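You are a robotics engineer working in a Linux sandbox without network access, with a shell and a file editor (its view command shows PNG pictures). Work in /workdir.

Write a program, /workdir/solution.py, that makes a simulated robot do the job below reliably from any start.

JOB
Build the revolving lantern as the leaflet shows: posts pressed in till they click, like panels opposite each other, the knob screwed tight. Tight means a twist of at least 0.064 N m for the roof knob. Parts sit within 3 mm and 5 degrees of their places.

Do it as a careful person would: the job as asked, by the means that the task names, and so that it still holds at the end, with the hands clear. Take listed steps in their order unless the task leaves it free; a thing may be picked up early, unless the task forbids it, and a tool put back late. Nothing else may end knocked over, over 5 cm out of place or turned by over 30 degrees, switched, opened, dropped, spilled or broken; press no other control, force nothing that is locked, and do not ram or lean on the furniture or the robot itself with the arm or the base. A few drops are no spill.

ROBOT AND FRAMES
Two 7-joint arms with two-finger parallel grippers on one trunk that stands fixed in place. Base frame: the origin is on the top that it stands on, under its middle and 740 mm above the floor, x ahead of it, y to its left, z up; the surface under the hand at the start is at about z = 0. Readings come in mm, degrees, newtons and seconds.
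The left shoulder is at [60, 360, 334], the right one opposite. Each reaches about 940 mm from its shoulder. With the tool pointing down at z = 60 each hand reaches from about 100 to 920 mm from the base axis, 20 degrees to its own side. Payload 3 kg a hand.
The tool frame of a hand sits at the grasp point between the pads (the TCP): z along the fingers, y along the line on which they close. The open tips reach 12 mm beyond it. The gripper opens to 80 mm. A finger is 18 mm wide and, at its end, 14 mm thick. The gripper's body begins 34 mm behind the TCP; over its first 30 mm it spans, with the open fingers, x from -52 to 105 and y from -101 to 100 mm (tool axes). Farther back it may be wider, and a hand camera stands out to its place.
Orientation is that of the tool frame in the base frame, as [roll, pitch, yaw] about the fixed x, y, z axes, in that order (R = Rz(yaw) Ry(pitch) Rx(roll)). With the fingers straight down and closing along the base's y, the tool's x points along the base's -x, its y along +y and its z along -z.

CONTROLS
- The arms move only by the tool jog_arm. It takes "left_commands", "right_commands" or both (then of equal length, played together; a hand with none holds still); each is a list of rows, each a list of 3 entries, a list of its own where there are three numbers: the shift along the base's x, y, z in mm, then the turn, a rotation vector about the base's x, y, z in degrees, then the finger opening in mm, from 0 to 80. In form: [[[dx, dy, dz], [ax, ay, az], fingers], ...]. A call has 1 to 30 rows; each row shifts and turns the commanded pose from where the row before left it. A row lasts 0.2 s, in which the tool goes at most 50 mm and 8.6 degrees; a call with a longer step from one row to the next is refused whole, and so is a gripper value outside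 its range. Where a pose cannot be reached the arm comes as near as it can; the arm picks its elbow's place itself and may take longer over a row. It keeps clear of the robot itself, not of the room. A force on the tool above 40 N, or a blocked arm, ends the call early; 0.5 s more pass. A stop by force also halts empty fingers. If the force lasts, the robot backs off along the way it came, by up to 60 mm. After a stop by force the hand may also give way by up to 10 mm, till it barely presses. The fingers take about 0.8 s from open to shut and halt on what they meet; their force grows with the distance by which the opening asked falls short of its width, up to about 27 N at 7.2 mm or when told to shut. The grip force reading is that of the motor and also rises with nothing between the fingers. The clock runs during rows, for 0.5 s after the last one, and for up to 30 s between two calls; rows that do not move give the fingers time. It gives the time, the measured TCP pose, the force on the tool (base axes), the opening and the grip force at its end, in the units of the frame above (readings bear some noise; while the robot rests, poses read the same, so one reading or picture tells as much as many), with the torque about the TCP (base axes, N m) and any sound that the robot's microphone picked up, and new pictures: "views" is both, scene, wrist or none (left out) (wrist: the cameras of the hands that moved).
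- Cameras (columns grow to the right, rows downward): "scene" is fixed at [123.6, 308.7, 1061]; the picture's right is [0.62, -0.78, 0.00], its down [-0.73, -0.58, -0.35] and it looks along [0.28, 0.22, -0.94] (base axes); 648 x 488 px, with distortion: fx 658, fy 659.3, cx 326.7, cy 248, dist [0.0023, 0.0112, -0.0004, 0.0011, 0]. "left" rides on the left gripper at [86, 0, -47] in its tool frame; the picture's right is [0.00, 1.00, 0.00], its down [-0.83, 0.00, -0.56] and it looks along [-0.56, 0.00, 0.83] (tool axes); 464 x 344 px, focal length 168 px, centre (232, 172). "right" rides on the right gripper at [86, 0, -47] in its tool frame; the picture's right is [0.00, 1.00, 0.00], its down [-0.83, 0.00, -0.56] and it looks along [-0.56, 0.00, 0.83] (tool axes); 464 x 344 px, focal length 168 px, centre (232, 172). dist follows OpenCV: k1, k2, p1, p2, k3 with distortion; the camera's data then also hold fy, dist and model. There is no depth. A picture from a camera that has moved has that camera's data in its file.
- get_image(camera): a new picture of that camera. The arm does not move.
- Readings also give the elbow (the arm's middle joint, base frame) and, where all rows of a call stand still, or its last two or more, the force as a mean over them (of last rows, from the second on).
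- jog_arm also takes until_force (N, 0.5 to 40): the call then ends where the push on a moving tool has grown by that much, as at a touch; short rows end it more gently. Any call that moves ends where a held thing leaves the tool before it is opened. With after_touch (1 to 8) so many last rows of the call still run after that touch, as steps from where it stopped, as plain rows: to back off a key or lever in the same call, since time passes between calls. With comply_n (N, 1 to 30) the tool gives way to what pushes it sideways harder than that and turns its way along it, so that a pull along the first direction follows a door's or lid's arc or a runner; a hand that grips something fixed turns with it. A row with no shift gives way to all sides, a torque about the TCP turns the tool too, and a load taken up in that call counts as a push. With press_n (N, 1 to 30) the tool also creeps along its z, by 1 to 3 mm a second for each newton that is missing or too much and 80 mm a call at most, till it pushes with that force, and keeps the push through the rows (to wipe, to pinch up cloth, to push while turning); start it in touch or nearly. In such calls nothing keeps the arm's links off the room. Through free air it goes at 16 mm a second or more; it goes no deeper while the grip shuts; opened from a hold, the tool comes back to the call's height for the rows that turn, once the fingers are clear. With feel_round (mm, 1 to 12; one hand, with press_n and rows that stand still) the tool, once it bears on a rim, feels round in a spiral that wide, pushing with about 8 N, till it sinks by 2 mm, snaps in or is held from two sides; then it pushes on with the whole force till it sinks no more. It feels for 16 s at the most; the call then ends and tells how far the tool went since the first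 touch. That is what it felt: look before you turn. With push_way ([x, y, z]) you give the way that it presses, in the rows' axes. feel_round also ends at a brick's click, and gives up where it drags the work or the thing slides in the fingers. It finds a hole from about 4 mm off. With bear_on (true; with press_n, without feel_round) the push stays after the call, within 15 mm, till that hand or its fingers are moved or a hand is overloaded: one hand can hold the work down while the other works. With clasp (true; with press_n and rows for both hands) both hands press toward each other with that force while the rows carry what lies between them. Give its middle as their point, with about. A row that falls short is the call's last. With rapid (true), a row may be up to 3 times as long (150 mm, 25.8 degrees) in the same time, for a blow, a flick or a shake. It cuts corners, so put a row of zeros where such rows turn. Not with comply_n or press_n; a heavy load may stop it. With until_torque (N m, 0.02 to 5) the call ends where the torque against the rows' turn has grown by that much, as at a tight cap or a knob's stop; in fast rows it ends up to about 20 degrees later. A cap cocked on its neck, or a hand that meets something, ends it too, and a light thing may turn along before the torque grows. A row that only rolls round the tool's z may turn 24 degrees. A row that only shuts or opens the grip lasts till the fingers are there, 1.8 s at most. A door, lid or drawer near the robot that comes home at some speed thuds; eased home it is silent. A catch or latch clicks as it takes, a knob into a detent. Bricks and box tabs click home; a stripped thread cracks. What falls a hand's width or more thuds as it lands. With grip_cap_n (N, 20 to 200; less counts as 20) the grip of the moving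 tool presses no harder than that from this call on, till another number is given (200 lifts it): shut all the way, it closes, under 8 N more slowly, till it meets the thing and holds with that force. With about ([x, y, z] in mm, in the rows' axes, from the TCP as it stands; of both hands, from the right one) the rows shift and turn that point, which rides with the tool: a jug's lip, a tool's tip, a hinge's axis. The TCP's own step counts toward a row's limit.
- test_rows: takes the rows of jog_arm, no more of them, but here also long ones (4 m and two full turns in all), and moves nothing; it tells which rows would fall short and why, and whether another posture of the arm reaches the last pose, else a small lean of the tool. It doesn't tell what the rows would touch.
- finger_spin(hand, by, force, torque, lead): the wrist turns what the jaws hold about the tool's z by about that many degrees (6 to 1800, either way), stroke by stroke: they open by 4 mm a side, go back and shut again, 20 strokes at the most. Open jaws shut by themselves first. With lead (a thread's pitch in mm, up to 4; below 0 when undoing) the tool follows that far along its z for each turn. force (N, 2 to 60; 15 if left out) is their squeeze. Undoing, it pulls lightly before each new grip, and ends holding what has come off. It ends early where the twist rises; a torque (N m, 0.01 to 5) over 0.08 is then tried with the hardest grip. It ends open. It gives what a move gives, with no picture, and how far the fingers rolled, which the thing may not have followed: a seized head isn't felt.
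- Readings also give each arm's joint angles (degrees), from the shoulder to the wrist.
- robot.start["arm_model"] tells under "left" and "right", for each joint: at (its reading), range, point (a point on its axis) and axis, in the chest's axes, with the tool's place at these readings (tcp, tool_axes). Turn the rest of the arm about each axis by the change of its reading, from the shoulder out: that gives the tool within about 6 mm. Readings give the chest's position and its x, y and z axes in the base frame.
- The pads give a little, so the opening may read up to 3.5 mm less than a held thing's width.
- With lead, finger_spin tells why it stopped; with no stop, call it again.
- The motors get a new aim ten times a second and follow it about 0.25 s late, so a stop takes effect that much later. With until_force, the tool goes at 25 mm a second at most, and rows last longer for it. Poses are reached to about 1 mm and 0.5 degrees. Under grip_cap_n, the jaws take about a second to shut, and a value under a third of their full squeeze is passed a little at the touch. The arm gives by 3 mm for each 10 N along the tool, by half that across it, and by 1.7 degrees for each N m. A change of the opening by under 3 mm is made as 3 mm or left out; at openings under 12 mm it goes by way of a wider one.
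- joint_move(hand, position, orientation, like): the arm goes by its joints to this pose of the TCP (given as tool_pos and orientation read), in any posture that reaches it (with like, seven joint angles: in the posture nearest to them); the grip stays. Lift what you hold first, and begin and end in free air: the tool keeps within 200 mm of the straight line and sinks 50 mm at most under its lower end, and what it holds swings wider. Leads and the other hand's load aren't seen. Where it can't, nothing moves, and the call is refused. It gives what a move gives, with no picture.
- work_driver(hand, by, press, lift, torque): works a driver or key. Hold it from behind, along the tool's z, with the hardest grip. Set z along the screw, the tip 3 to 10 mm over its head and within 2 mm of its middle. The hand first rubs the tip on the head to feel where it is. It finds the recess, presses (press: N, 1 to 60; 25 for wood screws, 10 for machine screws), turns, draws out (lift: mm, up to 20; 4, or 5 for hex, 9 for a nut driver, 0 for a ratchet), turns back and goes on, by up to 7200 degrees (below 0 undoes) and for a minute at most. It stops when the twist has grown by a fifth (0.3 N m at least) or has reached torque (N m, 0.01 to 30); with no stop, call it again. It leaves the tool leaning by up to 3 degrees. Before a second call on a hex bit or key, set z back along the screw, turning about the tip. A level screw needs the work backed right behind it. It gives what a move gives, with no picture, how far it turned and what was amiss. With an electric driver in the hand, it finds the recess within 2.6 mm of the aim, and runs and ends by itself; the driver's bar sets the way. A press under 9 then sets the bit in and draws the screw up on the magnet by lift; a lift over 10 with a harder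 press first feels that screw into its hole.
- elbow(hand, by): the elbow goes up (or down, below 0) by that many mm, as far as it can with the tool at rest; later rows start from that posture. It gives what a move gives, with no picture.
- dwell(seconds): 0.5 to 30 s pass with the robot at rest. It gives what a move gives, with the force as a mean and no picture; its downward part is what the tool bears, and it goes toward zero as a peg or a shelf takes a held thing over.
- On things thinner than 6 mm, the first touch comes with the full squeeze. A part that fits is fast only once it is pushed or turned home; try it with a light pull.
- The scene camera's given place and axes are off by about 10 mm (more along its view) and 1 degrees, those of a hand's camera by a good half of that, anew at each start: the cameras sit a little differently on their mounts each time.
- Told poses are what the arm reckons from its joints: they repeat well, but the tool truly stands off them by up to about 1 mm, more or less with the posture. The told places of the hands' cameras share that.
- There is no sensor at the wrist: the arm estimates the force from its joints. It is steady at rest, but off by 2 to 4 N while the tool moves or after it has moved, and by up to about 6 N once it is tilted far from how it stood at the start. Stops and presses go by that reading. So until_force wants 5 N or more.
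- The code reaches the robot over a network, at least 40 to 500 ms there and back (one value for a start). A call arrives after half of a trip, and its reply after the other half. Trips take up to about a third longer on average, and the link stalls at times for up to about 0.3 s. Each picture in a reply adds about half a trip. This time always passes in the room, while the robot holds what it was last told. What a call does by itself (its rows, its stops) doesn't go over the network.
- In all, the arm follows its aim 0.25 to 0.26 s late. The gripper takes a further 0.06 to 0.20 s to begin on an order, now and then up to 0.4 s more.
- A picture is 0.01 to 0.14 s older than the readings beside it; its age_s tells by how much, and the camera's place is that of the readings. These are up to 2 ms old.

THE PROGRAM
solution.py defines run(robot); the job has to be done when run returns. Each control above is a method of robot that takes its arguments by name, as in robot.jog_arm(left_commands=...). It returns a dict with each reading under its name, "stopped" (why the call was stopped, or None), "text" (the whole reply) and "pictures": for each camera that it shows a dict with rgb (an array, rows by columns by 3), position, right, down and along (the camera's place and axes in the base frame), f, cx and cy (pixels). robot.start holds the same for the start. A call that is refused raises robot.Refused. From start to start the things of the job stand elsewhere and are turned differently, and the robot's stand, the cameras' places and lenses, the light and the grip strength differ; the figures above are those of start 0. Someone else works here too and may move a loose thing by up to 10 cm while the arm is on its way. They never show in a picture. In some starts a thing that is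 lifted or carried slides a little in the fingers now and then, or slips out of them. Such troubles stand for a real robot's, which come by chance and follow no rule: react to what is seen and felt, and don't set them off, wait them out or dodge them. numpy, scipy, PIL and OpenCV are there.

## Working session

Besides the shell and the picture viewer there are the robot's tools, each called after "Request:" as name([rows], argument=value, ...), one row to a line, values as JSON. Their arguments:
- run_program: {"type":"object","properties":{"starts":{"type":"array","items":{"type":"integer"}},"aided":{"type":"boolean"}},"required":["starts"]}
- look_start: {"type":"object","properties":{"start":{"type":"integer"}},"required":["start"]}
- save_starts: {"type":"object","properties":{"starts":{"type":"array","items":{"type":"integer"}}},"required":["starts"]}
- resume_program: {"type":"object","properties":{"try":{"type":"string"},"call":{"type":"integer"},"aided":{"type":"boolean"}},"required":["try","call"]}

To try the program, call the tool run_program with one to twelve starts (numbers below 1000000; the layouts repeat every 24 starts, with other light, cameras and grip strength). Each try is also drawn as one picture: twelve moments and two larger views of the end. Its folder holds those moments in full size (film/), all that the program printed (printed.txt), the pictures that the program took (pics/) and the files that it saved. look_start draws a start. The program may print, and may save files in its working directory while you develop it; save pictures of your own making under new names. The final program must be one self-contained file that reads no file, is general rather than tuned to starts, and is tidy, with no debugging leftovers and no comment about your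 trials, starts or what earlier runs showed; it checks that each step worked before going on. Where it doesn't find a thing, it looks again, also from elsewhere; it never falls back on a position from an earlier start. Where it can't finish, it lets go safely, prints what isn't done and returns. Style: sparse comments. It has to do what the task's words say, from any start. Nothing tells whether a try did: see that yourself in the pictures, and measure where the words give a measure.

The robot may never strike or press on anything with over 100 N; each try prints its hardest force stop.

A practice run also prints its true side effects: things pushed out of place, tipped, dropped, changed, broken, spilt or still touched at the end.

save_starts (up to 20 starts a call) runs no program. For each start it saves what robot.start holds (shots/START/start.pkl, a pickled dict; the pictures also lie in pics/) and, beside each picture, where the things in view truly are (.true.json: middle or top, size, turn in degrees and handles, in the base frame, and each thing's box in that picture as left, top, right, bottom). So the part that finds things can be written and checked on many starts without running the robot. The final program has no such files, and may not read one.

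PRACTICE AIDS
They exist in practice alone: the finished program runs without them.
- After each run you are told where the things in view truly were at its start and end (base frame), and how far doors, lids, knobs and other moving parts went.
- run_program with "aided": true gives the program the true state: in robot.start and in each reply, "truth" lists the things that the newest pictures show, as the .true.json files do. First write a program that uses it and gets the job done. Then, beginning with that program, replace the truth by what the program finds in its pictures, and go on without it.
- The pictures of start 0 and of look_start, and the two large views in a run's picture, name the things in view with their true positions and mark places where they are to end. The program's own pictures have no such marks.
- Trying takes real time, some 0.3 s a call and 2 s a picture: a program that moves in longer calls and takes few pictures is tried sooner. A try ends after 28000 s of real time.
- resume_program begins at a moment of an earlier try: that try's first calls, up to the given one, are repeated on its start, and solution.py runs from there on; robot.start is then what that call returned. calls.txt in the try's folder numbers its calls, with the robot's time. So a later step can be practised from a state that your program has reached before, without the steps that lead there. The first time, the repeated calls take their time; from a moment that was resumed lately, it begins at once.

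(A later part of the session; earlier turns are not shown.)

View /workdir/runs/037_start40/film.png

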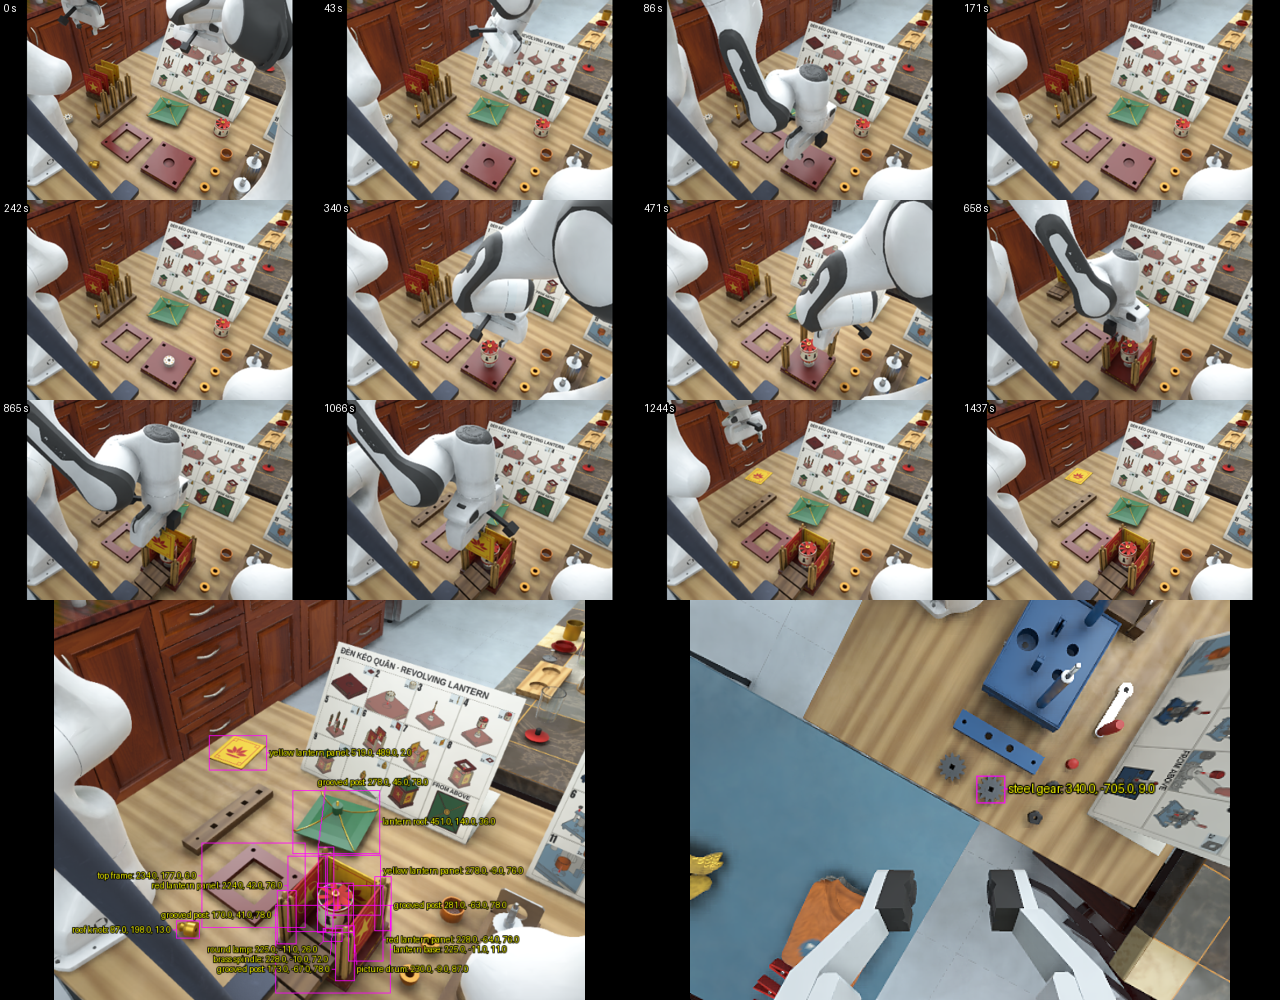

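```bash
cd /workdir; cat src/g_look.py src/g_right.py
```

```text
# ---------------------------------------------------------------- looking around

# Hand, bearing and distance from its shoulder of the looks over the table; those after the fifth are spares.
OVERLOOKS = (("right", 45, 430), ("right", 72, 560), ("left", -38, 420), ("left", 15, 400), ("left", 62, 400),
             ("left", 35, 520), ("left", -10, 540), ("left", -60, 540), ("left", -75, 380), ("right", 20, 430))


class Finder(Handler):
    def overlook(self, hand, bearing, radius):
        arm = self.arms[HANDS.index(hand)]
        self.use(arm)
        arm.opening = 0.0
        self.travel(arm, self.polar(arm, bearing, radius, 310, -28), 310, look=True)
        return arm.view()

    def look_at(self, arm, target, sides, distances, tilt):
        """Views of the target from about those sides and distances, as far as the arm gets there."""
        space, views = self.space(), []
        options = list(itertools.product((0, -20, 20, -40, 40), (0, -12, -24, 12, -36), distances))
        for side in sides:
            tools = []
            for offset, tip, distance in options:
                axes = downward(arm.bearing(target)[0] + arm.sense * (side + offset), tip)
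                tools.append(pose(target - axes @ (distance * MOUNT_AXES[:, 2] + MOUNT), axes))
            price = self.rate(arm, tools, arm.opening, space, 300)[0][0]
            price += np.abs(np.subtract(options, (0, tilt, distances[0]))) @ (1 / 40, 1 / 30, 1 / 50)
            for k in np.argsort(price)[:25]:
                height = max(240, min(arm.tool[2, 3], 300))
                if price[k] < 20 and self.way(arm, tools[k], height, onward=[moved(tools[k], 100 * UP)]):
                    self.travel(arm, tools[k], height, look=True)
                    views.append(arm.view())
                    break
        return views

    def calibrate(self, arm):
        """Finds how the hand camera sits on its mount, from three close looks at the base, and gives those."""
        base = self.base
        self.use(arm)
        for _ in range(3):
            arm.opening = 80.0
            views = self.look_at(arm, apply(base.frame, (0, 0, BASE_TOP)), (-80, 30, 140), (165, 200, 240), -6)
            others = self.around(base.place, base)

            def layout(x):
                frame = swayed(base.frame, np.array([x[6], x[7], 0, 0, 0, x[8]]))
                return [(view, view.told @ nudge(x[:6]), base.shape, frame, others) for view in views]

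            x, share, _ = fit(layout, (8, 8, 8, 1, 1, 1, 8, 8, 4), (20, 14, 10, 6, 4, 2, 2))
            self.note("lens", arm.hand, x, share, entries=layout(x))
            if share > 0.7 and len(views) > 1:
                arm.lens, base.frame = x[:6], layout(x)[0][3]
                return views
            self.find(base, 0)
        raise Failed("the %s camera could not be set by the base" % arm.hand)

    def correct(self, views):
        for view in views:
            view.camera = view.told @ nudge(self.arms[HANDS.index(view.hand)].lens)

    def align(self, views):
        """Refines the mounts of both cameras together with the places of the base, the frame and the roof."""
        large = self.things[:3]
        pairs = [(view, k, self.around(thing.place, thing)) for view in views for k, thing in enumerate(large)
                 if view.inside(view.project(thing.place), 20)]

        def frames(x):
            return [swayed(thing.frame, np.insert(free, 2, [0, 0, 0])) for thing, free in zip(large, x[12:].reshape(3, 3))]

        def layout(x):
            lenses, places = {hand: nudge(x[6 * k:]) for k, hand in enumerate(HANDS)}, frames(x)
            return [(view, view.told @ lenses[view.hand], large[k].shape, places[k], others) for view, k, others in pairs]

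        start = np.concatenate([arm.lens for arm in self.arms] + [np.zeros(9)])
        x, share, _ = fit(layout, (8, 8, 8, 1, 1, 1) * 2 + (8, 8, 4) * 3, (12, 9, 7, 5, 4, 3, 2, 2), start)
        self.note("align", x, share, entries=layout(x))
        for arm, lens in zip(self.arms, x[:12].reshape(2, 6)):
            arm.lens = lens
        for thing, frame in zip(large, frames(x)):
            thing.frame = frame
        self.correct(views)

    def take_stock(self, views):
        """Finds all parts and the room between them; false if one is missing."""
        survey, things = Survey(views, [self.body]), []
        table = survey.table()
        for kind in ("base", "frame", "roof", "rack", "stand", "drum", "lamp", "knob"):
            thing = Thing(kind)
            contents = [Thing(part, None, colour, thing, slot) for part, slot, colour in CONTENTS.get(kind, [])]
            thing.frame = survey.locate(kind, table > 0, contents, fallen=kind == "knob")
            self.note("stock", kind, np.round(survey.last[:2], 2).tolist())
            if thing.frame is None:
                return False
            for part in contents:
                part.frame = thing.frame @ part.slot
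            if kind == "stand":
                contents.sort(key=lambda panel: survey.yellowness(panel.frame, [(t.shape, t.frame) for t in contents if t is not panel]))
                for panel, colour in zip(contents, ("red", "red", "yellow", "yellow")):
                    panel.colour = colour
            for part in [thing] + contents:
                survey.cover(part.shape, part.frame)
                things.append(part)
        self.things, self.base, self.table, self.clutter = things, things[0], table > 0, survey.clutter(table)
        return True

    def survey(self):
        for arm in self.arms:
            arm.opening = 0.0
            arm.go(moved(arm.tool, max(360 - arm.tool[2, 3], 1) * UP))
        self.active, views = self.arms[0], []
        for spot in OVERLOOKS:
            views.append(self.overlook(*spot))
            if len(views) >= 5 and self.take_stock(views):
                break
        else:
            raise Failed("not all parts of the kit are to be seen")
        close = [view for arm in sorted(self.arms, key=lambda arm: arm is not self.active) for view in self.calibrate(arm)]
        self.correct(views)
        self.note("survey", entries=[(v, v.camera, self.base.shape, self.base.frame, []) for v in views])
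        for _ in range(2):
            base = self.base.frame
            self.take_stock(views)
            self.base.frame = base
            self.align(views + close)

    def search_holder(self, thing, views):
        """Finds the rack or the stand anew if it is in view but not where it was."""
        holder = thing.holder
        contents = [t for t in self.things if t.holder is holder and t is not thing]
        views = [view for view in views if view.inside(view.project(holder.place), 30) and apart(view.camera, holder.frame) < 450]
        others = self.around(holder.place, thing, holder, *contents, radius=400)
        parts = [(holder.shape, np.eye(4))] + [(t.shape, t.slot) for t in contents]
        if len(views) < 2 or refine_group(parts, holder.frame, views, others, (3, 3, 0.01, 0.01, 0.01, 2))[0] > 0.5:
            return
        survey = Survey(views, others)
        frame = survey.locate(holder.kind, np.linalg.norm(GRID - holder.place[:2], axis=2) < 130, contents + [thing], 0.55)
        self.note("search", holder.kind, np.round(survey.last[:3], 2).tolist(), None if frame is None else frame[:3, 3])
        if frame is not None:
            holder.frame = frame
            for part in contents + [thing]:
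                part.frame = frame @ part.slot

    def search_lantern(self, views):
        """Finds the half-built lantern by its edges, near where it stood."""
        home, fits = self.base.frame, []
        for shift in sorted(lattice(range(-100, 101, 20), range(-100, 101, 20), [0]), key=np.linalg.norm)[:97]:
            self.place_lantern(moved(home, shift))
            fits.append(self.refit_lantern(views, 8.0, (12, 8, 4, 2)))
            if fits[-1][0] > 0.75:
                break
        share, frame = max(fits, key=lambda entry: entry[0])
        self.place_lantern(frame if share > 0.55 else home)
        return share > 0.55

    def search(self, thing, views, region, least):
        """Sets the thing's frame if the views show it in the region."""
        if thing is self.base and any(t.seat is not None for t in self.things) and self.search_lantern(views):
            return True
        if thing.holder:
            self.search_holder(thing, views)
        unknown = [thing] + [t for t in self.things if thing is self.base and t.seat is not None]
        others, results = self.around(thing.place, *unknown, radius=2000), []
        if thing.kind in OUTLINES:
            alike = [(t.shape, t.frame) for t in self.things if t is not thing and t.kind in OUTLINES[thing.kind][4]]
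            seeds = [thing.frame] + ([thing.holder.frame @ thing.slot] if thing.holder else [])
            results = Survey(views, [self.body] + alike).anyhow(thing.kind, region, seeds, others)
        elif thing.place[2] > 3 and not thing.fallen:
            share, frame = self.refit(thing, views)
            results = [(1.0, share, frame)] * (share > FAIR[thing.kind] and apart(views[0].camera, frame) < 400)
        survey = Survey(views, others)
        frame = survey.locate(thing.kind, region, least=least, fallen=thing.kind in FALLEN, results=results)
        self.note("search", thing.kind, np.round(survey.last[:4], 2).tolist(), None if frame is None else frame[:3, 3],
                  entries=[(v, v.camera, thing.shape, thing.frame if frame is None else frame, survey.known) for v in views])
        if frame is None:
            return False
        if thing.kind == "panel":
            frame = survey.right_way_up(frame, thing.colour) if frame[2, 2] < 0.7 else frame
        if thing is self.base:
            self.place_lantern(frame @ flat(yaw=90 * round(wrap(yaw_of(thing.frame) - yaw_of(frame)) / 90)))
        else:
            thing.frame = frame
        return True

    def search_near(self, thing, least):
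        target, views = apply(thing.frame, (0, 0, MIDDLE.get(thing.kind, 0))), []
        target[2] = np.clip(target[2], 20, 70)
        for arm in sorted(self.arms, key=lambda arm: arm is not self.active):
            if len(views) < 2:
                self.use(arm)
                arm.opening = 80.0
                views += self.look_at(arm, target, (-70, 30, 130), (235, 280, 330), -6 if thing.kind == "lamp" else -18)
        near = np.linalg.norm(GRID - target[:2], axis=2) < 220
        return bool(views) and self.search(thing, views, self.table & near, least)

    def find(self, thing, least=0.55):
        """Looks for a thing that has got away: round its last place, and then all over the table."""
        if self.search_near(thing, least):
            return
        views = [self.overlook(*spot) for spot in OVERLOOKS[:5]]
        if not (self.search(thing, views, self.table, 0.0) and self.search_near(thing, least)):
            raise Failed("the %s is not to be found" % thing.kind)


# ---------------------------------------------------------------- things that lie on their side or their head

FACINGS = np.arange(0, 360, 15)


def turning_ways(thing):
    """The hand's yaw from the thing's heading, its tilts for taking and for setting down, the grip's place along
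    the thing, and a price. Equal tilts only carry the thing elsewhere."""
    lean = lean_of(thing.frame)
    if not thing.fallen:
        return [(yaw, tilt, tilt, 0, 0) for yaw in FACINGS for tilt in (-24, -36, -46, -50)]
    if thing.kind in RODS:
        return [(yaw, tilt, tilt + sign * 5 * round((lean - 90) / 5), along, abs(along) / 15)
                for yaw, sign in ((0, 1), (180, -1)) for tilt in (0, -24, 20, -40) for along in (0, 15, -25, 40)]
    wanted = 78 if lean > 135 or thing.kind == "drum" else 62
    tips = [(first, second, 0, 0.3 * abs(second - first - wanted))
            for first in (-34, -40, -46) for second in (22, 29, 36) if abs(second - first - wanted) < 8]
    ways = [(yaw, *tip) for yaw in (FACINGS if lean > 135 else [0]) for tip in tips]
    ways += [(180, second, first, 0, price) for first, second, _, price in tips]
    for yaw, tilt in itertools.product(FACINGS, (0, -24, -36, -46, -50)):
        crosswise = abs(wrap(yaw, 180)) > 29 and lean < 135
        ways.append((yaw, tilt, tilt, 5 * (crosswise and thing.kind == "knob"),
                     (abs(wrap(yaw, 90)) / 6 + 2 * crosswise) * (lean < 135) + 2 * (tilt < -46)))
    return ways


class Righter(Finder):
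    def clearance(self, *without):
        """For each cell of the table, the distance to the nearest thing or edge."""
        heights = height_map([(t.shape, t.frame) for t in self.things if t not in without])
        free = (np.maximum(heights, self.clutter) < 4) & self.table & (GRID[..., 0] > 70)
        for arm in self.arms:
            free &= arm.bearing(GRID)[1] > 100
        return cv2.distanceTransform(free.astype(np.uint8), cv2.DIST_L2, 5) * CELL

    def open_spots(self, free):
        radii = np.array([arm.bearing(GRID)[1] for arm in self.arms])
        worth, spots = np.minimum(free, 140) - 0.3 * np.maximum(np.abs(radii - 480) - 90, 0).min(0) - 0.5 * np.maximum(280 - radii[0], 0), []
        while len(spots) < 8 and worth.max() > 40:
            spots.append(GRID.reshape(-1, 2)[worth.argmax()])
            worth[np.linalg.norm(GRID - spots[-1], axis=2) < 70] = 0
        return np.reshape(spots, (-1, 2))

    def turnings(self, thing, toll):
        """Plans to take a fallen thing and set it down in the open: turned towards upright, or, for
        the price `toll`, only carried to where it can be turned next."""
        space, free = self.space(thing), self.clearance(thing)
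        spots, ways, slim = self.open_spots(free), turning_ways(thing), thing.kind in RODS
        middle, points = apply(thing.frame, (0, 0, MIDDLE[thing.kind])), thing.points(thing.frame)
        heading, inverted = np.degrees(np.arctan2(thing.frame[1, 2], thing.frame[0, 2])), lean_of(thing.frame) > 135
        forward = np.array([turn((0, 0, facing))[:2, 0] for facing in FACINGS])
        opening = min(GRIPS[thing.kind][2] + 8, 80)

        @functools.cache
        def prices(arm, tilt, ahead=0.0):
            z = max(least_height(tilt), 30 * (thing.kind == "drum"))
            tools = [pose((*spot + ahead * way, z), downward(facing, tilt)) for spot in spots for facing, way in zip(FACINGS, forward)]
            return self.rate(arm, tools, opening, space, 190)[0][0].reshape(len(spots), -1)

        grasps = []
        for yaw, first, _, along, _ in ways:
            axes = downward(heading + yaw, first)
            centre = middle + along * thing.frame[:3, 2] + turn((0, 0, heading + yaw)) @ (0.7 * max(-42 - first, 0), 0, 0)
            centre += min(((points - centre) @ axes[:, 2]).min() + 30, 0) * axes[:, 2] * (not slim)
            grasps.append(pose((*centre[:2], max(centre[2], least_height(first))), axes))
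        room = free[cells(spots[:, None, None] + forward[:, None] * np.linspace(-70, 70, 7)[:, None] * slim)].min(2)
        onward = np.min([prices(arm, -44, 40.0 * slim) for arm in self.arms], 0) + 99 * (room < 25) if len(spots) else None
        plans = []
        for arm in self.arms if len(spots) else []:
            take, slants = self.rate(arm, grasps, opening, space, 190, NOTHING)
            for k in np.flatnonzero(take.min(0) < 40):
                (yaw, first, second, _, price), local = ways[k], apply(inverse(grasps[k]), np.vstack([middle, points]))
                if np.abs(local[:, 1]).max() > 33:
                    continue
                carried = slim or first == second
                give = prices(arm, second) + 0.02 * np.maximum(110 - free[cells(spots)], 0)[:, None]
                if carried and inverted:
                    give = give + onward.min(1, keepdims=True)
                elif carried or inverted:
                    give = give + np.roll(onward, yaw // 15 if carried else 12 * (first > second), 1)
                low = 0.5 - (local @ downward(0, second)[2]).min()
                goals = []
                for i, j in zip(*np.unravel_index(np.argsort(give, None)[:4], give.shape)):
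                    axes = downward(FACINGS[j], second)
                    goals.append(pose((*spots[i] - (axes @ local[0])[:2], max(low, least_height(second))), axes))
                price += toll * carried + give.min() + 0.5 * max(least_height(second) - low, 0)
                plans += [(take[row, k] + price, arm, grasps[k], slants[row, k], 190, goals) for row in range(len(take))]
        return plans

    def prepare(self, thing, seats):
        """A plan to fit the thing, which is first stood up or carried into the open if need be. A post or
        the spindle may be fitted from lying, with a tilted hand."""
        toll = 16
        for _ in range(7):
            movable = thing.kind in FALLEN or thing.kind in RODS and thing.fallen
            direct = thing.kind not in FALLEN or not thing.fallen
            plan = direct and self.choose(thing, seats, 22 if movable and (thing.fallen or thing.kind == "knob") else 56)
            if plan:
                return plan
            plan = movable and self.pick(self.turnings(thing, toll), self.feasible)
            if not plan:
                break
            arm, grasp, slant, top, goal = plan
            toll = 16 if abs(lean_of(goal) - lean_of(grasp)) > 3 else toll + 10
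            width = 2 * np.abs(thing.points(inverse(grasp) @ thing.frame)[:, 1]).max()
            self.note("== stand", 180 - lean_of(goal), goal[:3, 3], width)
            self.take(arm, thing, grasp, slant, top, min(width + 19, 80))
            self.travel(arm, moved(goal, 25 * UP), top)
            arm.go(moved(goal, -UP), step=6, until_force=6)
            self.note("set", arm=arm)
            self.release()
            self.find(thing)
        plan = (thing.kind not in FALLEN or not thing.fallen) and self.choose(thing, seats)
        if not plan:
            self.park(self.active)
            raise Setback("there is no way to bring the %s to its place" % thing.kind)
        return plan
```

```bash
cd /workdir; cat src/f_find.py
```

```text
# ---------------------------------------------------------------- finding things by their colours

WOOD, CRIMSON, JADE, PALE, GOLD, WALNUT, YELLOW, PAINT, FOREIGN = range(9)


def ramp(values, zero, one):
    return np.clip((values - zero) / (one - zero), 0, 1)


def tints(view):
    """How well each pixel has each colour, judged against the table's wood."""
    log = np.log(cv2.GaussianBlur(view.rgb, (3, 3), 0.6) + 8)
    features = np.dstack([log[..., 0] - log[..., 1], log[..., 1] - log[..., 2], log.mean(2)])
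    wood = np.array([0.16, 0.31, 4.9])
    for width in (1.5, 1.0, 1.0, 0.7):
        weight = np.exp(-0.5 * (((features - wood) / (0.06 * width, 0.08 * width, 0.3 * width)) ** 2).sum(2)) + 1e-12
        wood = np.tensordot(weight, features, 2) / weight.sum()
    red, warm, light = np.moveaxis(features - wood, 2, 0)
    crimson = ramp(red - 0.6 * np.maximum(warm, 0), 0.1, 0.24)
    yellow = ramp(warm - red, 0.3, 0.5)
    bare = ramp(np.hypot(red, warm), 0.11, 0.06) * ramp(light, -0.5, -0.35)
    return np.dstack([bare, crimson, ramp(red, -0.25, -0.42),
                      ramp(warm, -0.08, -0.16) * ramp(np.abs(red + 0.13), 0.16, 0.1) * ramp(light, -0.35, -0.05),
                      ramp(warm - np.abs(red - 0.08), 0.05, 0.2), ramp(np.hypot(red - 0.07, warm + 0.07), 0.17, 0.1) * ramp(light, -0.25, -0.42),
                      yellow, np.maximum(crimson, yellow), 1 - bare]).astype(np.float32)


def circle(radius, z, count=12):
    return np.array([turn((0, 0, 360 * k / count)) @ (radius, 0, z) for k in range(count)])


def square(half, z):
    return np.array([turn((0, 0, yaw)) @ (half, t * half, z) for yaw in range(0, 360, 90) for t in (-0.7, -0.25, 0.25, 0.7)])


def lattice(xs, ys, zs):
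    return np.array(list(itertools.product(xs, ys, zs)), float)


CONTENTS = {"rack": [("post", flat(x, 0, 6), None) for x in RACK_PITCH * np.arange(-1, 3)] + [("spindle", flat(-2 * RACK_PITCH, 0, 4), None)],
            "stand": [("panel", flat(0, y, 5), "red" if y < 0 else "yellow") for y in PANEL_PITCH * np.arange(-1.5, 2)]}

# Points of a resting thing with the colour they should show (or should not, where the weight is below 0).
MARKS = {
    "base": [(square(61, 22), CRIMSON, 1), (square(24, 22), CRIMSON, 1), (square(82, 11), CRIMSON, -1.2)],
    "frame": [(square(61, 11), CRIMSON, 1), (square(47, 11), CRIMSON, 1), (square(24, 3), CRIMSON, -1.5), (square(78, 5), CRIMSON, -1)],
    "roof": [(square(58, 18), JADE, 1), (square(30, 30), JADE, 1), (square(78, 15), JADE, -1.2)],
    "drum": [(circle(15, 53), CRIMSON, 1), (circle(36, 52), CRIMSON, -1), (circle(27, 30), PALE, 0.3), (circle(44, 0), WOOD, 0.7)],
    "lamp": [(circle(12, 22), PALE, 1), (circle(29, 12), PALE, -1), (circle(32, 0), WOOD, 1)],
    "knob": [(circle(5, 13, 6), YELLOW, 1), (circle(30, 13), GOLD, -1), (circle(30, 0), WOOD, 0.5)],
    "rack": [(lattice([-104, -68, -22, 22, 68, 104], [-14, 14], [19]), WALNUT, 1), (lattice([-124, 124], [-12, 12], [0]), WOOD, 0.3)],
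    "stand": [(lattice([-30, 30], [-70, -40, 0, 40, 70], [22]), WALNUT, 0.1), (lattice([-35, 0, 35], [-74, 74], [118]), PAINT, -0.7)],
    "post": [(lattice([0], [0], [35, 65, 95, 115]), GOLD, 0.38), (lattice([0], [-20, 20], [115]), GOLD, -0.13)],
    "spindle": [(lattice([0], [0], [28, 35, 86]), GOLD, 0.3), (lattice([0], [0], [121, 131]), GOLD, -0.2)],
    "panel": [(lattice([-42, 0, 42], [0], [101]), PAINT, 0.25), (lattice([-42, 42], [0], [10, 55]), PAINT, 0.15),
              (lattice([-60, 60], [0], [105]), PAINT, -0.18)],
    "red": [(lattice([-42, 42], [0], [99]), CRIMSON, 0.2)],
    "yellow": [(lattice([-42, 42], [0], [99]), YELLOW, 0.2)]}
YAWS = {"base": 90, "frame": 90, "roof": 90, "rack": 360, "stand": 360}


def rests(kind, lean, height, pitch):
    return [flat(yaw=yaw) @ pose((0, 0, height), turn((0, lean, 0))) @ flat(z=-MIDDLE[kind]) for yaw in range(0, 360, pitch)]


# For things that have fallen over: their marks, the yaws to try these at, and the frames they may have there.
FALLEN = {
    "knob": (MARKS["knob"], [0], rests("knob", 92, 13, 30)),
    "lamp": (MARKS["lamp"], [0], rests("lamp", 90, 18, 24) + rests("lamp", 180, 10.6, 360)),
    "drum": ([(circle(14, 34), FOREIGN, 1), (circle(22, 36), PALE, 0.6), (circle(54, 0), WOOD, 0.5), (circle(50, 30), PALE, -0.6)],
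             [0], rests("drum", 90, 28, 24) + rests("drum", 171, 30.5, 60) + rests("drum", 180, 30, 360))}


def sleeve(radius, zs):
    return np.vstack([circle(radius, z, 4) for z in zs])


# For things that may lie any way: their colour, points within and beyond their outline, the turns that keep this
# outline about the same, and the things that have that colour too.
END_FOR_END, BRASSY = [(0, 0, 0), (180, 0, 0)], ("post", "spindle", "knob", "panel")
OUTLINES = {
    "post": (GOLD, np.vstack([lattice([0], [0], range(5, 137, 14)), sleeve(6, (22, 68, 114))]),
             np.vstack([lattice([0], [0], (-18, -9, 146, 155)), sleeve(20, (30, 106))]), END_FOR_END, BRASSY),
    "spindle": (GOLD, lattice([0], [0], range(4, 104, 6)),
                np.vstack([lattice([0], [0], (-14, -7, 111, 118)), sleeve(13, (20, 80))]), END_FOR_END, BRASSY),
    "panel": (PAINT, lattice((-44, -15, 15, 44), [0], (5, 38, 70, 103)),
              np.vstack([lattice((-56, 56), [0], (10, 54, 98)), lattice((-40, 0, 40), [0], (-7, 115))]),
              [(0, 0, 0), (0, 90, 0)], BRASSY + ("base", "frame", "drum")),
    "frame": (CRIMSON, square(54, 6), np.vstack([square(30, 6)[::2], square(78, 6)]), [(0, 0, 0)], ("base", "panel", "drum")),
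    "roof": (JADE, np.vstack([square(58, 17), square(25, 28)[::2]]), square(77, 15), [(0, 0, 0)], ())}
EMBLEMS = {"red": np.array([turn((0, 72 * k, 0)) @ (0, 0, 18) + 53 * UP for k in range(5)]),
           "yellow": lattice((-26, -20, 20, 26), [0], [42])}


def robot_shape(shoulders):
    shape = Shape()
    shape.cone(52, 0, 52, 600, count=0)
    for shoulder in shoulders:
        shape.cone(82, 0, 74, 420, count=0, at=shoulder[:2])
    return shape


class Survey:
    """Several views of the table, in which what is known already is covered up."""

    def __init__(self, views, known=()):
        self.views, self.tints, self.known = views, [tints(view) for view in views], []
        self.ends, self.open = [], []
        for view in views:
            rows, columns = np.mgrid[1:view.rgb.shape[0] + 2:3, 1:view.rgb.shape[1] + 2:3]
            rays = lift((np.dstack([columns, rows]) - view.centre) / view.focal, 1) @ view.camera[:3, :3].T
            eye = view.camera[:3, 3]
            self.ends.append((eye + rays * eye[2] / np.maximum(-rays[..., 2:], 0.1)).reshape(-1, 3))
            self.open.append(~view.fingers.hides(view.tool, eye, self.ends[-1], 3).reshape(rows.shape))
        for shape, frame in known:
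            self.cover(shape, frame)

    def cover(self, shape, frame):
        self.known.append((shape, frame))
        for view, ends, clear in zip(self.views, self.ends, self.open):
            clear &= ~shape.hides(frame, view.camera[:3, 3], ends, 3).reshape(clear.shape)

    def read(self, points, colours):
        """For each view, how well the points show the colours, and whether they can be seen at all."""
        for view, tint, clear in zip(self.views, self.tints, self.open):
            pixels = view.project(points)
            column, row = np.moveaxis(np.clip(pixels + 0.5, 0, np.array(tint.shape[1::-1]) - 1).astype(int), -1, 0)
            seen = view.inside(pixels, 1) & clear[row // 3, column // 3]
            yield tint[row, column, colours] * seen, seen

    def shown(self, points, colours, witnesses=1):
        values, seen = zip(*self.read(points, colours))
        return np.sum(values, 0) / (np.maximum(np.sum(seen, 0), witnesses) + 0.25)

    def spot(self, marks, yaws, region, count=3):
        """The likeliest few frames for a thing with these marks, each with its score."""
        points = np.vstack([points for points, _, _ in marks])
        colours, weights = np.array([(colour, weight / len(points)) for points, colour, weight in marks for _ in points]).T
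        colours, weights = colours.astype(int), weights / weights[weights > 0].sum()
        core, colour, _ = marks[0]
        reach = np.linalg.norm(core[:, :2], axis=1).min()
        near = np.zeros(region.shape, np.float32)
        near[region] = self.shown(lift(GRID[region], core[0, 2]), colour)
        every = 1 if reach < 20 else 2
        places = lift(GRID[::every, ::every][(region & (cv2.dilate(near, disc(reach)) > 0.45))[::every, ::every]], 0)
        if not len(places):
            return []
        scores, turned = np.full(len(places), -1.0), np.zeros(len(places))
        for yaw in yaws:
            marked = points @ turn((0, 0, yaw)).T
            likely = np.flatnonzero(self.shown(places[:, None] + marked[:len(core):3], colour).mean(1) > 0.3)
            score = self.shown(places[likely, None] + marked, colours) @ weights
            better = score > scores[likely]
            scores[likely[better]], turned[likely[better]] = score[better], yaw
        found = []
        while len(found) < count and scores.max() > 0.2:
            k = scores.argmax()
            found.append((scores[k], flat(*places[k], turned[k])))
            scores[np.linalg.norm(places - places[k], axis=1) < 18] = -1
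        return found

    def candidates(self, marks, yaws, region, least):
        """The best few spots, each with its score, the views that show it and what may hide it."""
        found = self.spot(marks, yaws, region)
        return [(score, frame, [view for view in self.views if view.inside(view.project(frame[:3, 3]), 8)],
                 [(shape, where) for shape, where in self.known if apart(where, frame) < 300 or not where[:3, 3].any()])
                for score, frame in found if score >= max(least, found[0][0] - 0.15)]

    def standing(self, kind, region, contents):
        marks = [(apply(thing.slot, points), colour, weight) for thing in contents
                 for points, colour, weight in MARKS[thing.kind] + MARKS.get(thing.colour, [])] + MARKS[kind]
        parts = [(SHAPES[kind], np.eye(4))] + [(thing.shape, thing.slot) for thing in contents]
        return [(score, *refine_group(parts, frame @ flat(yaw=yaw), views, others, (5, 5, 0.01, 0.01, 0.01, 5)))
                for score, frame, views, others in self.candidates(marks, range(0, YAWS.get(kind, 1), 6), region, 0.42)
                for yaw in ((0, -3.5, 3.5) if kind in CONTENTS else (0,))]

    def toppled(self, kind, region):
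        marks, yaws, frames = FALLEN[kind]
        parts, pivot, results = [(SHAPES[kind], np.eye(4))], (0, 0, MIDDLE[kind]), []
        for score, frame, views, others in self.candidates(marks, yaws, region, 0.3):
            fits = [refine_group(parts, frame @ rest, views, others, (6, 6, 0.1, 0.05, 0.05, 12), pivot, (7, 4, 2, 2))
                    for rest in frames]
            fits.sort(key=lambda entry: -entry[0])
            if fits[0][0] < FAIR[kind] + 0.08:
                propped = [refine_group(parts, start, views, others, (6, 6, 6, 12, 12, 12), pivot, (7, 5, 3, 2, 2))
                           for _, start in fits[:3]]
                fits += [(share - 0.06, fitted) for share, fitted in propped]
            results += [(score, *entry) for entry in fits]
        return results

    def tumbled(self, kind, region, seeds):
        """The likeliest frames of a thing in any attitude, each with its score; found by many small climbs."""
        colour, within, beyond, _, _ = OUTLINES[kind]
        middle, random = np.array([0, 0, MIDDLE[kind]]), np.random.default_rng(0)
        marks = np.vstack([within, beyond]) - middle
        weights = np.repeat([1 / len(within), -0.7 / len(beyond)], [len(within), len(beyond)])

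        def rated(places, turns):
            points = places[:, None] + marks @ turns.transpose(0, 2, 1)
            sunk = np.maximum(-points[:, :len(within), 2].min(1), 0)
            return self.shown(points, colour, 2) @ weights - 0.03 * sunk - (kind not in SLIM) * (turns[:, 2, 2] < 0.3)

        hull = np.vstack([layer[self.shown(layer, colour, 2) > 0.52] for layer in (lift(GRID[region], z) for z in range(2, 200, 5))]
                         + [apply(seed, within) for seed in seeds])
        turns = Rotation.random(12000, random).as_matrix()
        places = random.choice(hull, len(turns)) - (turns @ random.choice(marks[:len(within)], len(turns))[..., None])[..., 0]
        places[:len(seeds)], turns[:len(seeds)] = [apply(seed, middle) for seed in seeds], [seed[:3, :3] for seed in seeds]
        scores = rated(places, turns)
        for step, count in zip(np.geomspace(16, 0.8, 36), np.geomspace(1500, 100, 36).astype(int)):
            best = np.argsort(-scores)[:count]
            places, turns, scores = places[best], turns[best], scores[best]
            for _ in range(3):
                shifts, twists = random.normal(0, step, (2, count, 3)) * random.random((2, count, 3)) ** 2
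                pivots = (turns @ random.choice(marks[:len(within)], count)[..., None])[..., 0]
                twists = turn(1.5 * twists)
                trial = places + shifts + pivots - (twists @ pivots[..., None])[..., 0], twists @ turns
                rating = rated(*trial)
                better = rating > scores
                places[better], turns[better], scores[better] = trial[0][better], trial[1][better], rating[better]
        found = []
        while len(found) < 4 and scores.max() > max([0.3] + [score - 0.2 for score, _ in found]):
            k = scores.argmax()
            found.append((scores[k], pose(places[k] - turns[k] @ middle, turns[k])))
            scores[np.linalg.norm(places - places[k], axis=1) < 10] = -1
        return found

    def anyhow(self, kind, region, seeds, others):
        """Like standing, for a thing that may lie or lean any way."""
        parts, pivot, results = [(SHAPES[kind], np.eye(4))], np.array([0, 0, MIDDLE[kind]]), []
        for score, frame in self.tumbled(kind, region, seeds):
            views = [view for view in self.views if view.inside(view.project(apply(frame, pivot)), 8)]
            for flip, roll in itertools.product(OUTLINES[kind][3], (0, 30, 60) if kind == "post" else (0,)):
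                start = frame @ pose(pivot, turn(flip) @ turn((0, 0, roll))) @ pose(-pivot)
                results.append((score, *refine_group(parts, start, views, others, (5, 5, 5, 8, 8, 8), pivot, (6, 4, 3, 2, 2))))
        return results

    def locate(self, kind, region, contents=(), least=0.0, fallen=False, results=()):
        """The frame of the best match for that kind of thing, with the things it holds, or None."""
        results = list(results)
        if kind not in SLIM:
            results += [(score, share + 0.06 * (fallen or bool(results)), frame) for score, share, frame in self.standing(kind, region, contents)]
        if fallen:
            results += self.toppled(kind, region)
        results = sorted((entry for entry in results if entry[1] >= least), key=lambda entry: -0.5 * entry[0] - entry[1])
        self.last = [(r[0], r[1], lean_of(r[2])) for r in results]
        if results and kind == "lamp" and fallen and not self.hole_shows(results[0][2]):
            return results[0][2] @ pose((0, 0, 21.6), turn((180, 0, 0)))
        return results[0][2] if results else None

    def hole_shows(self, lamp):
        """Whether the lamp's dark hole is at the end where this frame has it."""
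        vote = 0.0
        for view, (z, sign) in itertools.product(self.views, ((21.6, 1), (0, -1))):
            facing = sign * unit(view.camera[:3, 3] - apply(lamp, (0, 0, z))) @ lamp[:3, 2]
            middle, round_it = (view.sample(view.project(apply(lamp, circle(radius, z)))[None])[0].mean(1) for radius in (2, 9))
            vote += sign * max(facing - 0.17, 0) * (np.clip(1 - middle.min() / (np.median(round_it) + 1), 0, 0.45) - 0.2)
        return vote >= 0

    def right_way_up(self, panel, colour):
        """The panel's frame, turned over if its emblem stands on its head."""
        def ink(frame):
            return sum(view.sample(view.project(apply(frame, EMBLEMS[colour]))[None])[0, :, 1].mean() for view in self.views)

        return (max if colour == "red" else min)(panel, panel @ pose((0, 0, 108), turn((0, 180, 0))), key=ink)

    def yellowness(self, panel, others):
        points, total = apply(panel, lattice(range(-42, 43, 12), [0], [80, 92, 104])), []
        for view, tint in zip(self.views, self.tints):
            pixels = view.project(points)
            seen = view.inside(pixels) & ~np.any([shape.hides(frame, view.camera[:3, 3], points, 2) for shape, frame in others], 0)
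            total += list(view.sample(pixels[None], tint[..., YELLOW] - tint[..., CRIMSON])[0, seen])
        return np.mean(total) if total else 0.0

    def wooden(self, points):
        return np.max([value for value, _ in self.read(points, WOOD)], 0) > 0.6

    def table(self):
        bare = cv2.morphologyEx(self.wooden(lift(GRID, 0)).astype(np.uint8), cv2.MORPH_OPEN, disc(8))
        _, labels, stats, _ = cv2.connectedComponentsWithStats(cv2.dilate(bare, disc(16)))
        table = np.zeros_like(bare)
        if bare.any():
            main = (labels == 1 + stats[1:, cv2.CC_STAT_AREA].argmax()) & (bare > 0)
            cv2.fillConvexPoly(table, cv2.convexHull(np.argwhere(main)[:, ::-1].astype(np.int32)), 1)
        return table

    def clutter(self, table):
        """How high the things on the table that are not covered up can be; a leaflet slopes back from its foot."""
        floor = lift(GRID, 0)
        bare = cv2.morphologyEx(self.wooden(floor).astype(np.uint8), cv2.MORPH_OPEN, disc(8)) > 0
        seen = np.any([seen for _, seen in self.read(floor, WOOD)], 0)
        kit = cv2.dilate(height_map(self.known), disc(28)) > 0
        taken = cv2.morphologyEx((seen & ~bare & ~kit) * cv2.erode(table, disc(16)), cv2.MORPH_OPEN, disc(8)) > 0
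        levels = np.arange(10, 280, 10)
        clear = np.array([self.wooden(lift(GRID[taken], z)) for z in levels])
        heights = np.zeros(taken.shape, np.float32)
        heights[taken] = np.where(clear.any(0), levels[clear.argmax(0)], levels[-1])
        heights = cv2.dilate(heights, disc(4)) * taken
        leaflet = cv2.blur((self.shown(floor, PALE) - 0.3) * taken, (15, 15)) > 0
        depth = np.cumsum(taken, 0)
        depth -= np.maximum.accumulate(depth * ~taken, 0)
        return np.where(leaflet, np.minimum(heights, 1.9 * CELL * depth), heights).astype(np.float32)
```

```bash
cd /workdir; python3 dev/see.py 037_start40 115r,116r,120r,122r 2 560
```

```text
(no output)
```

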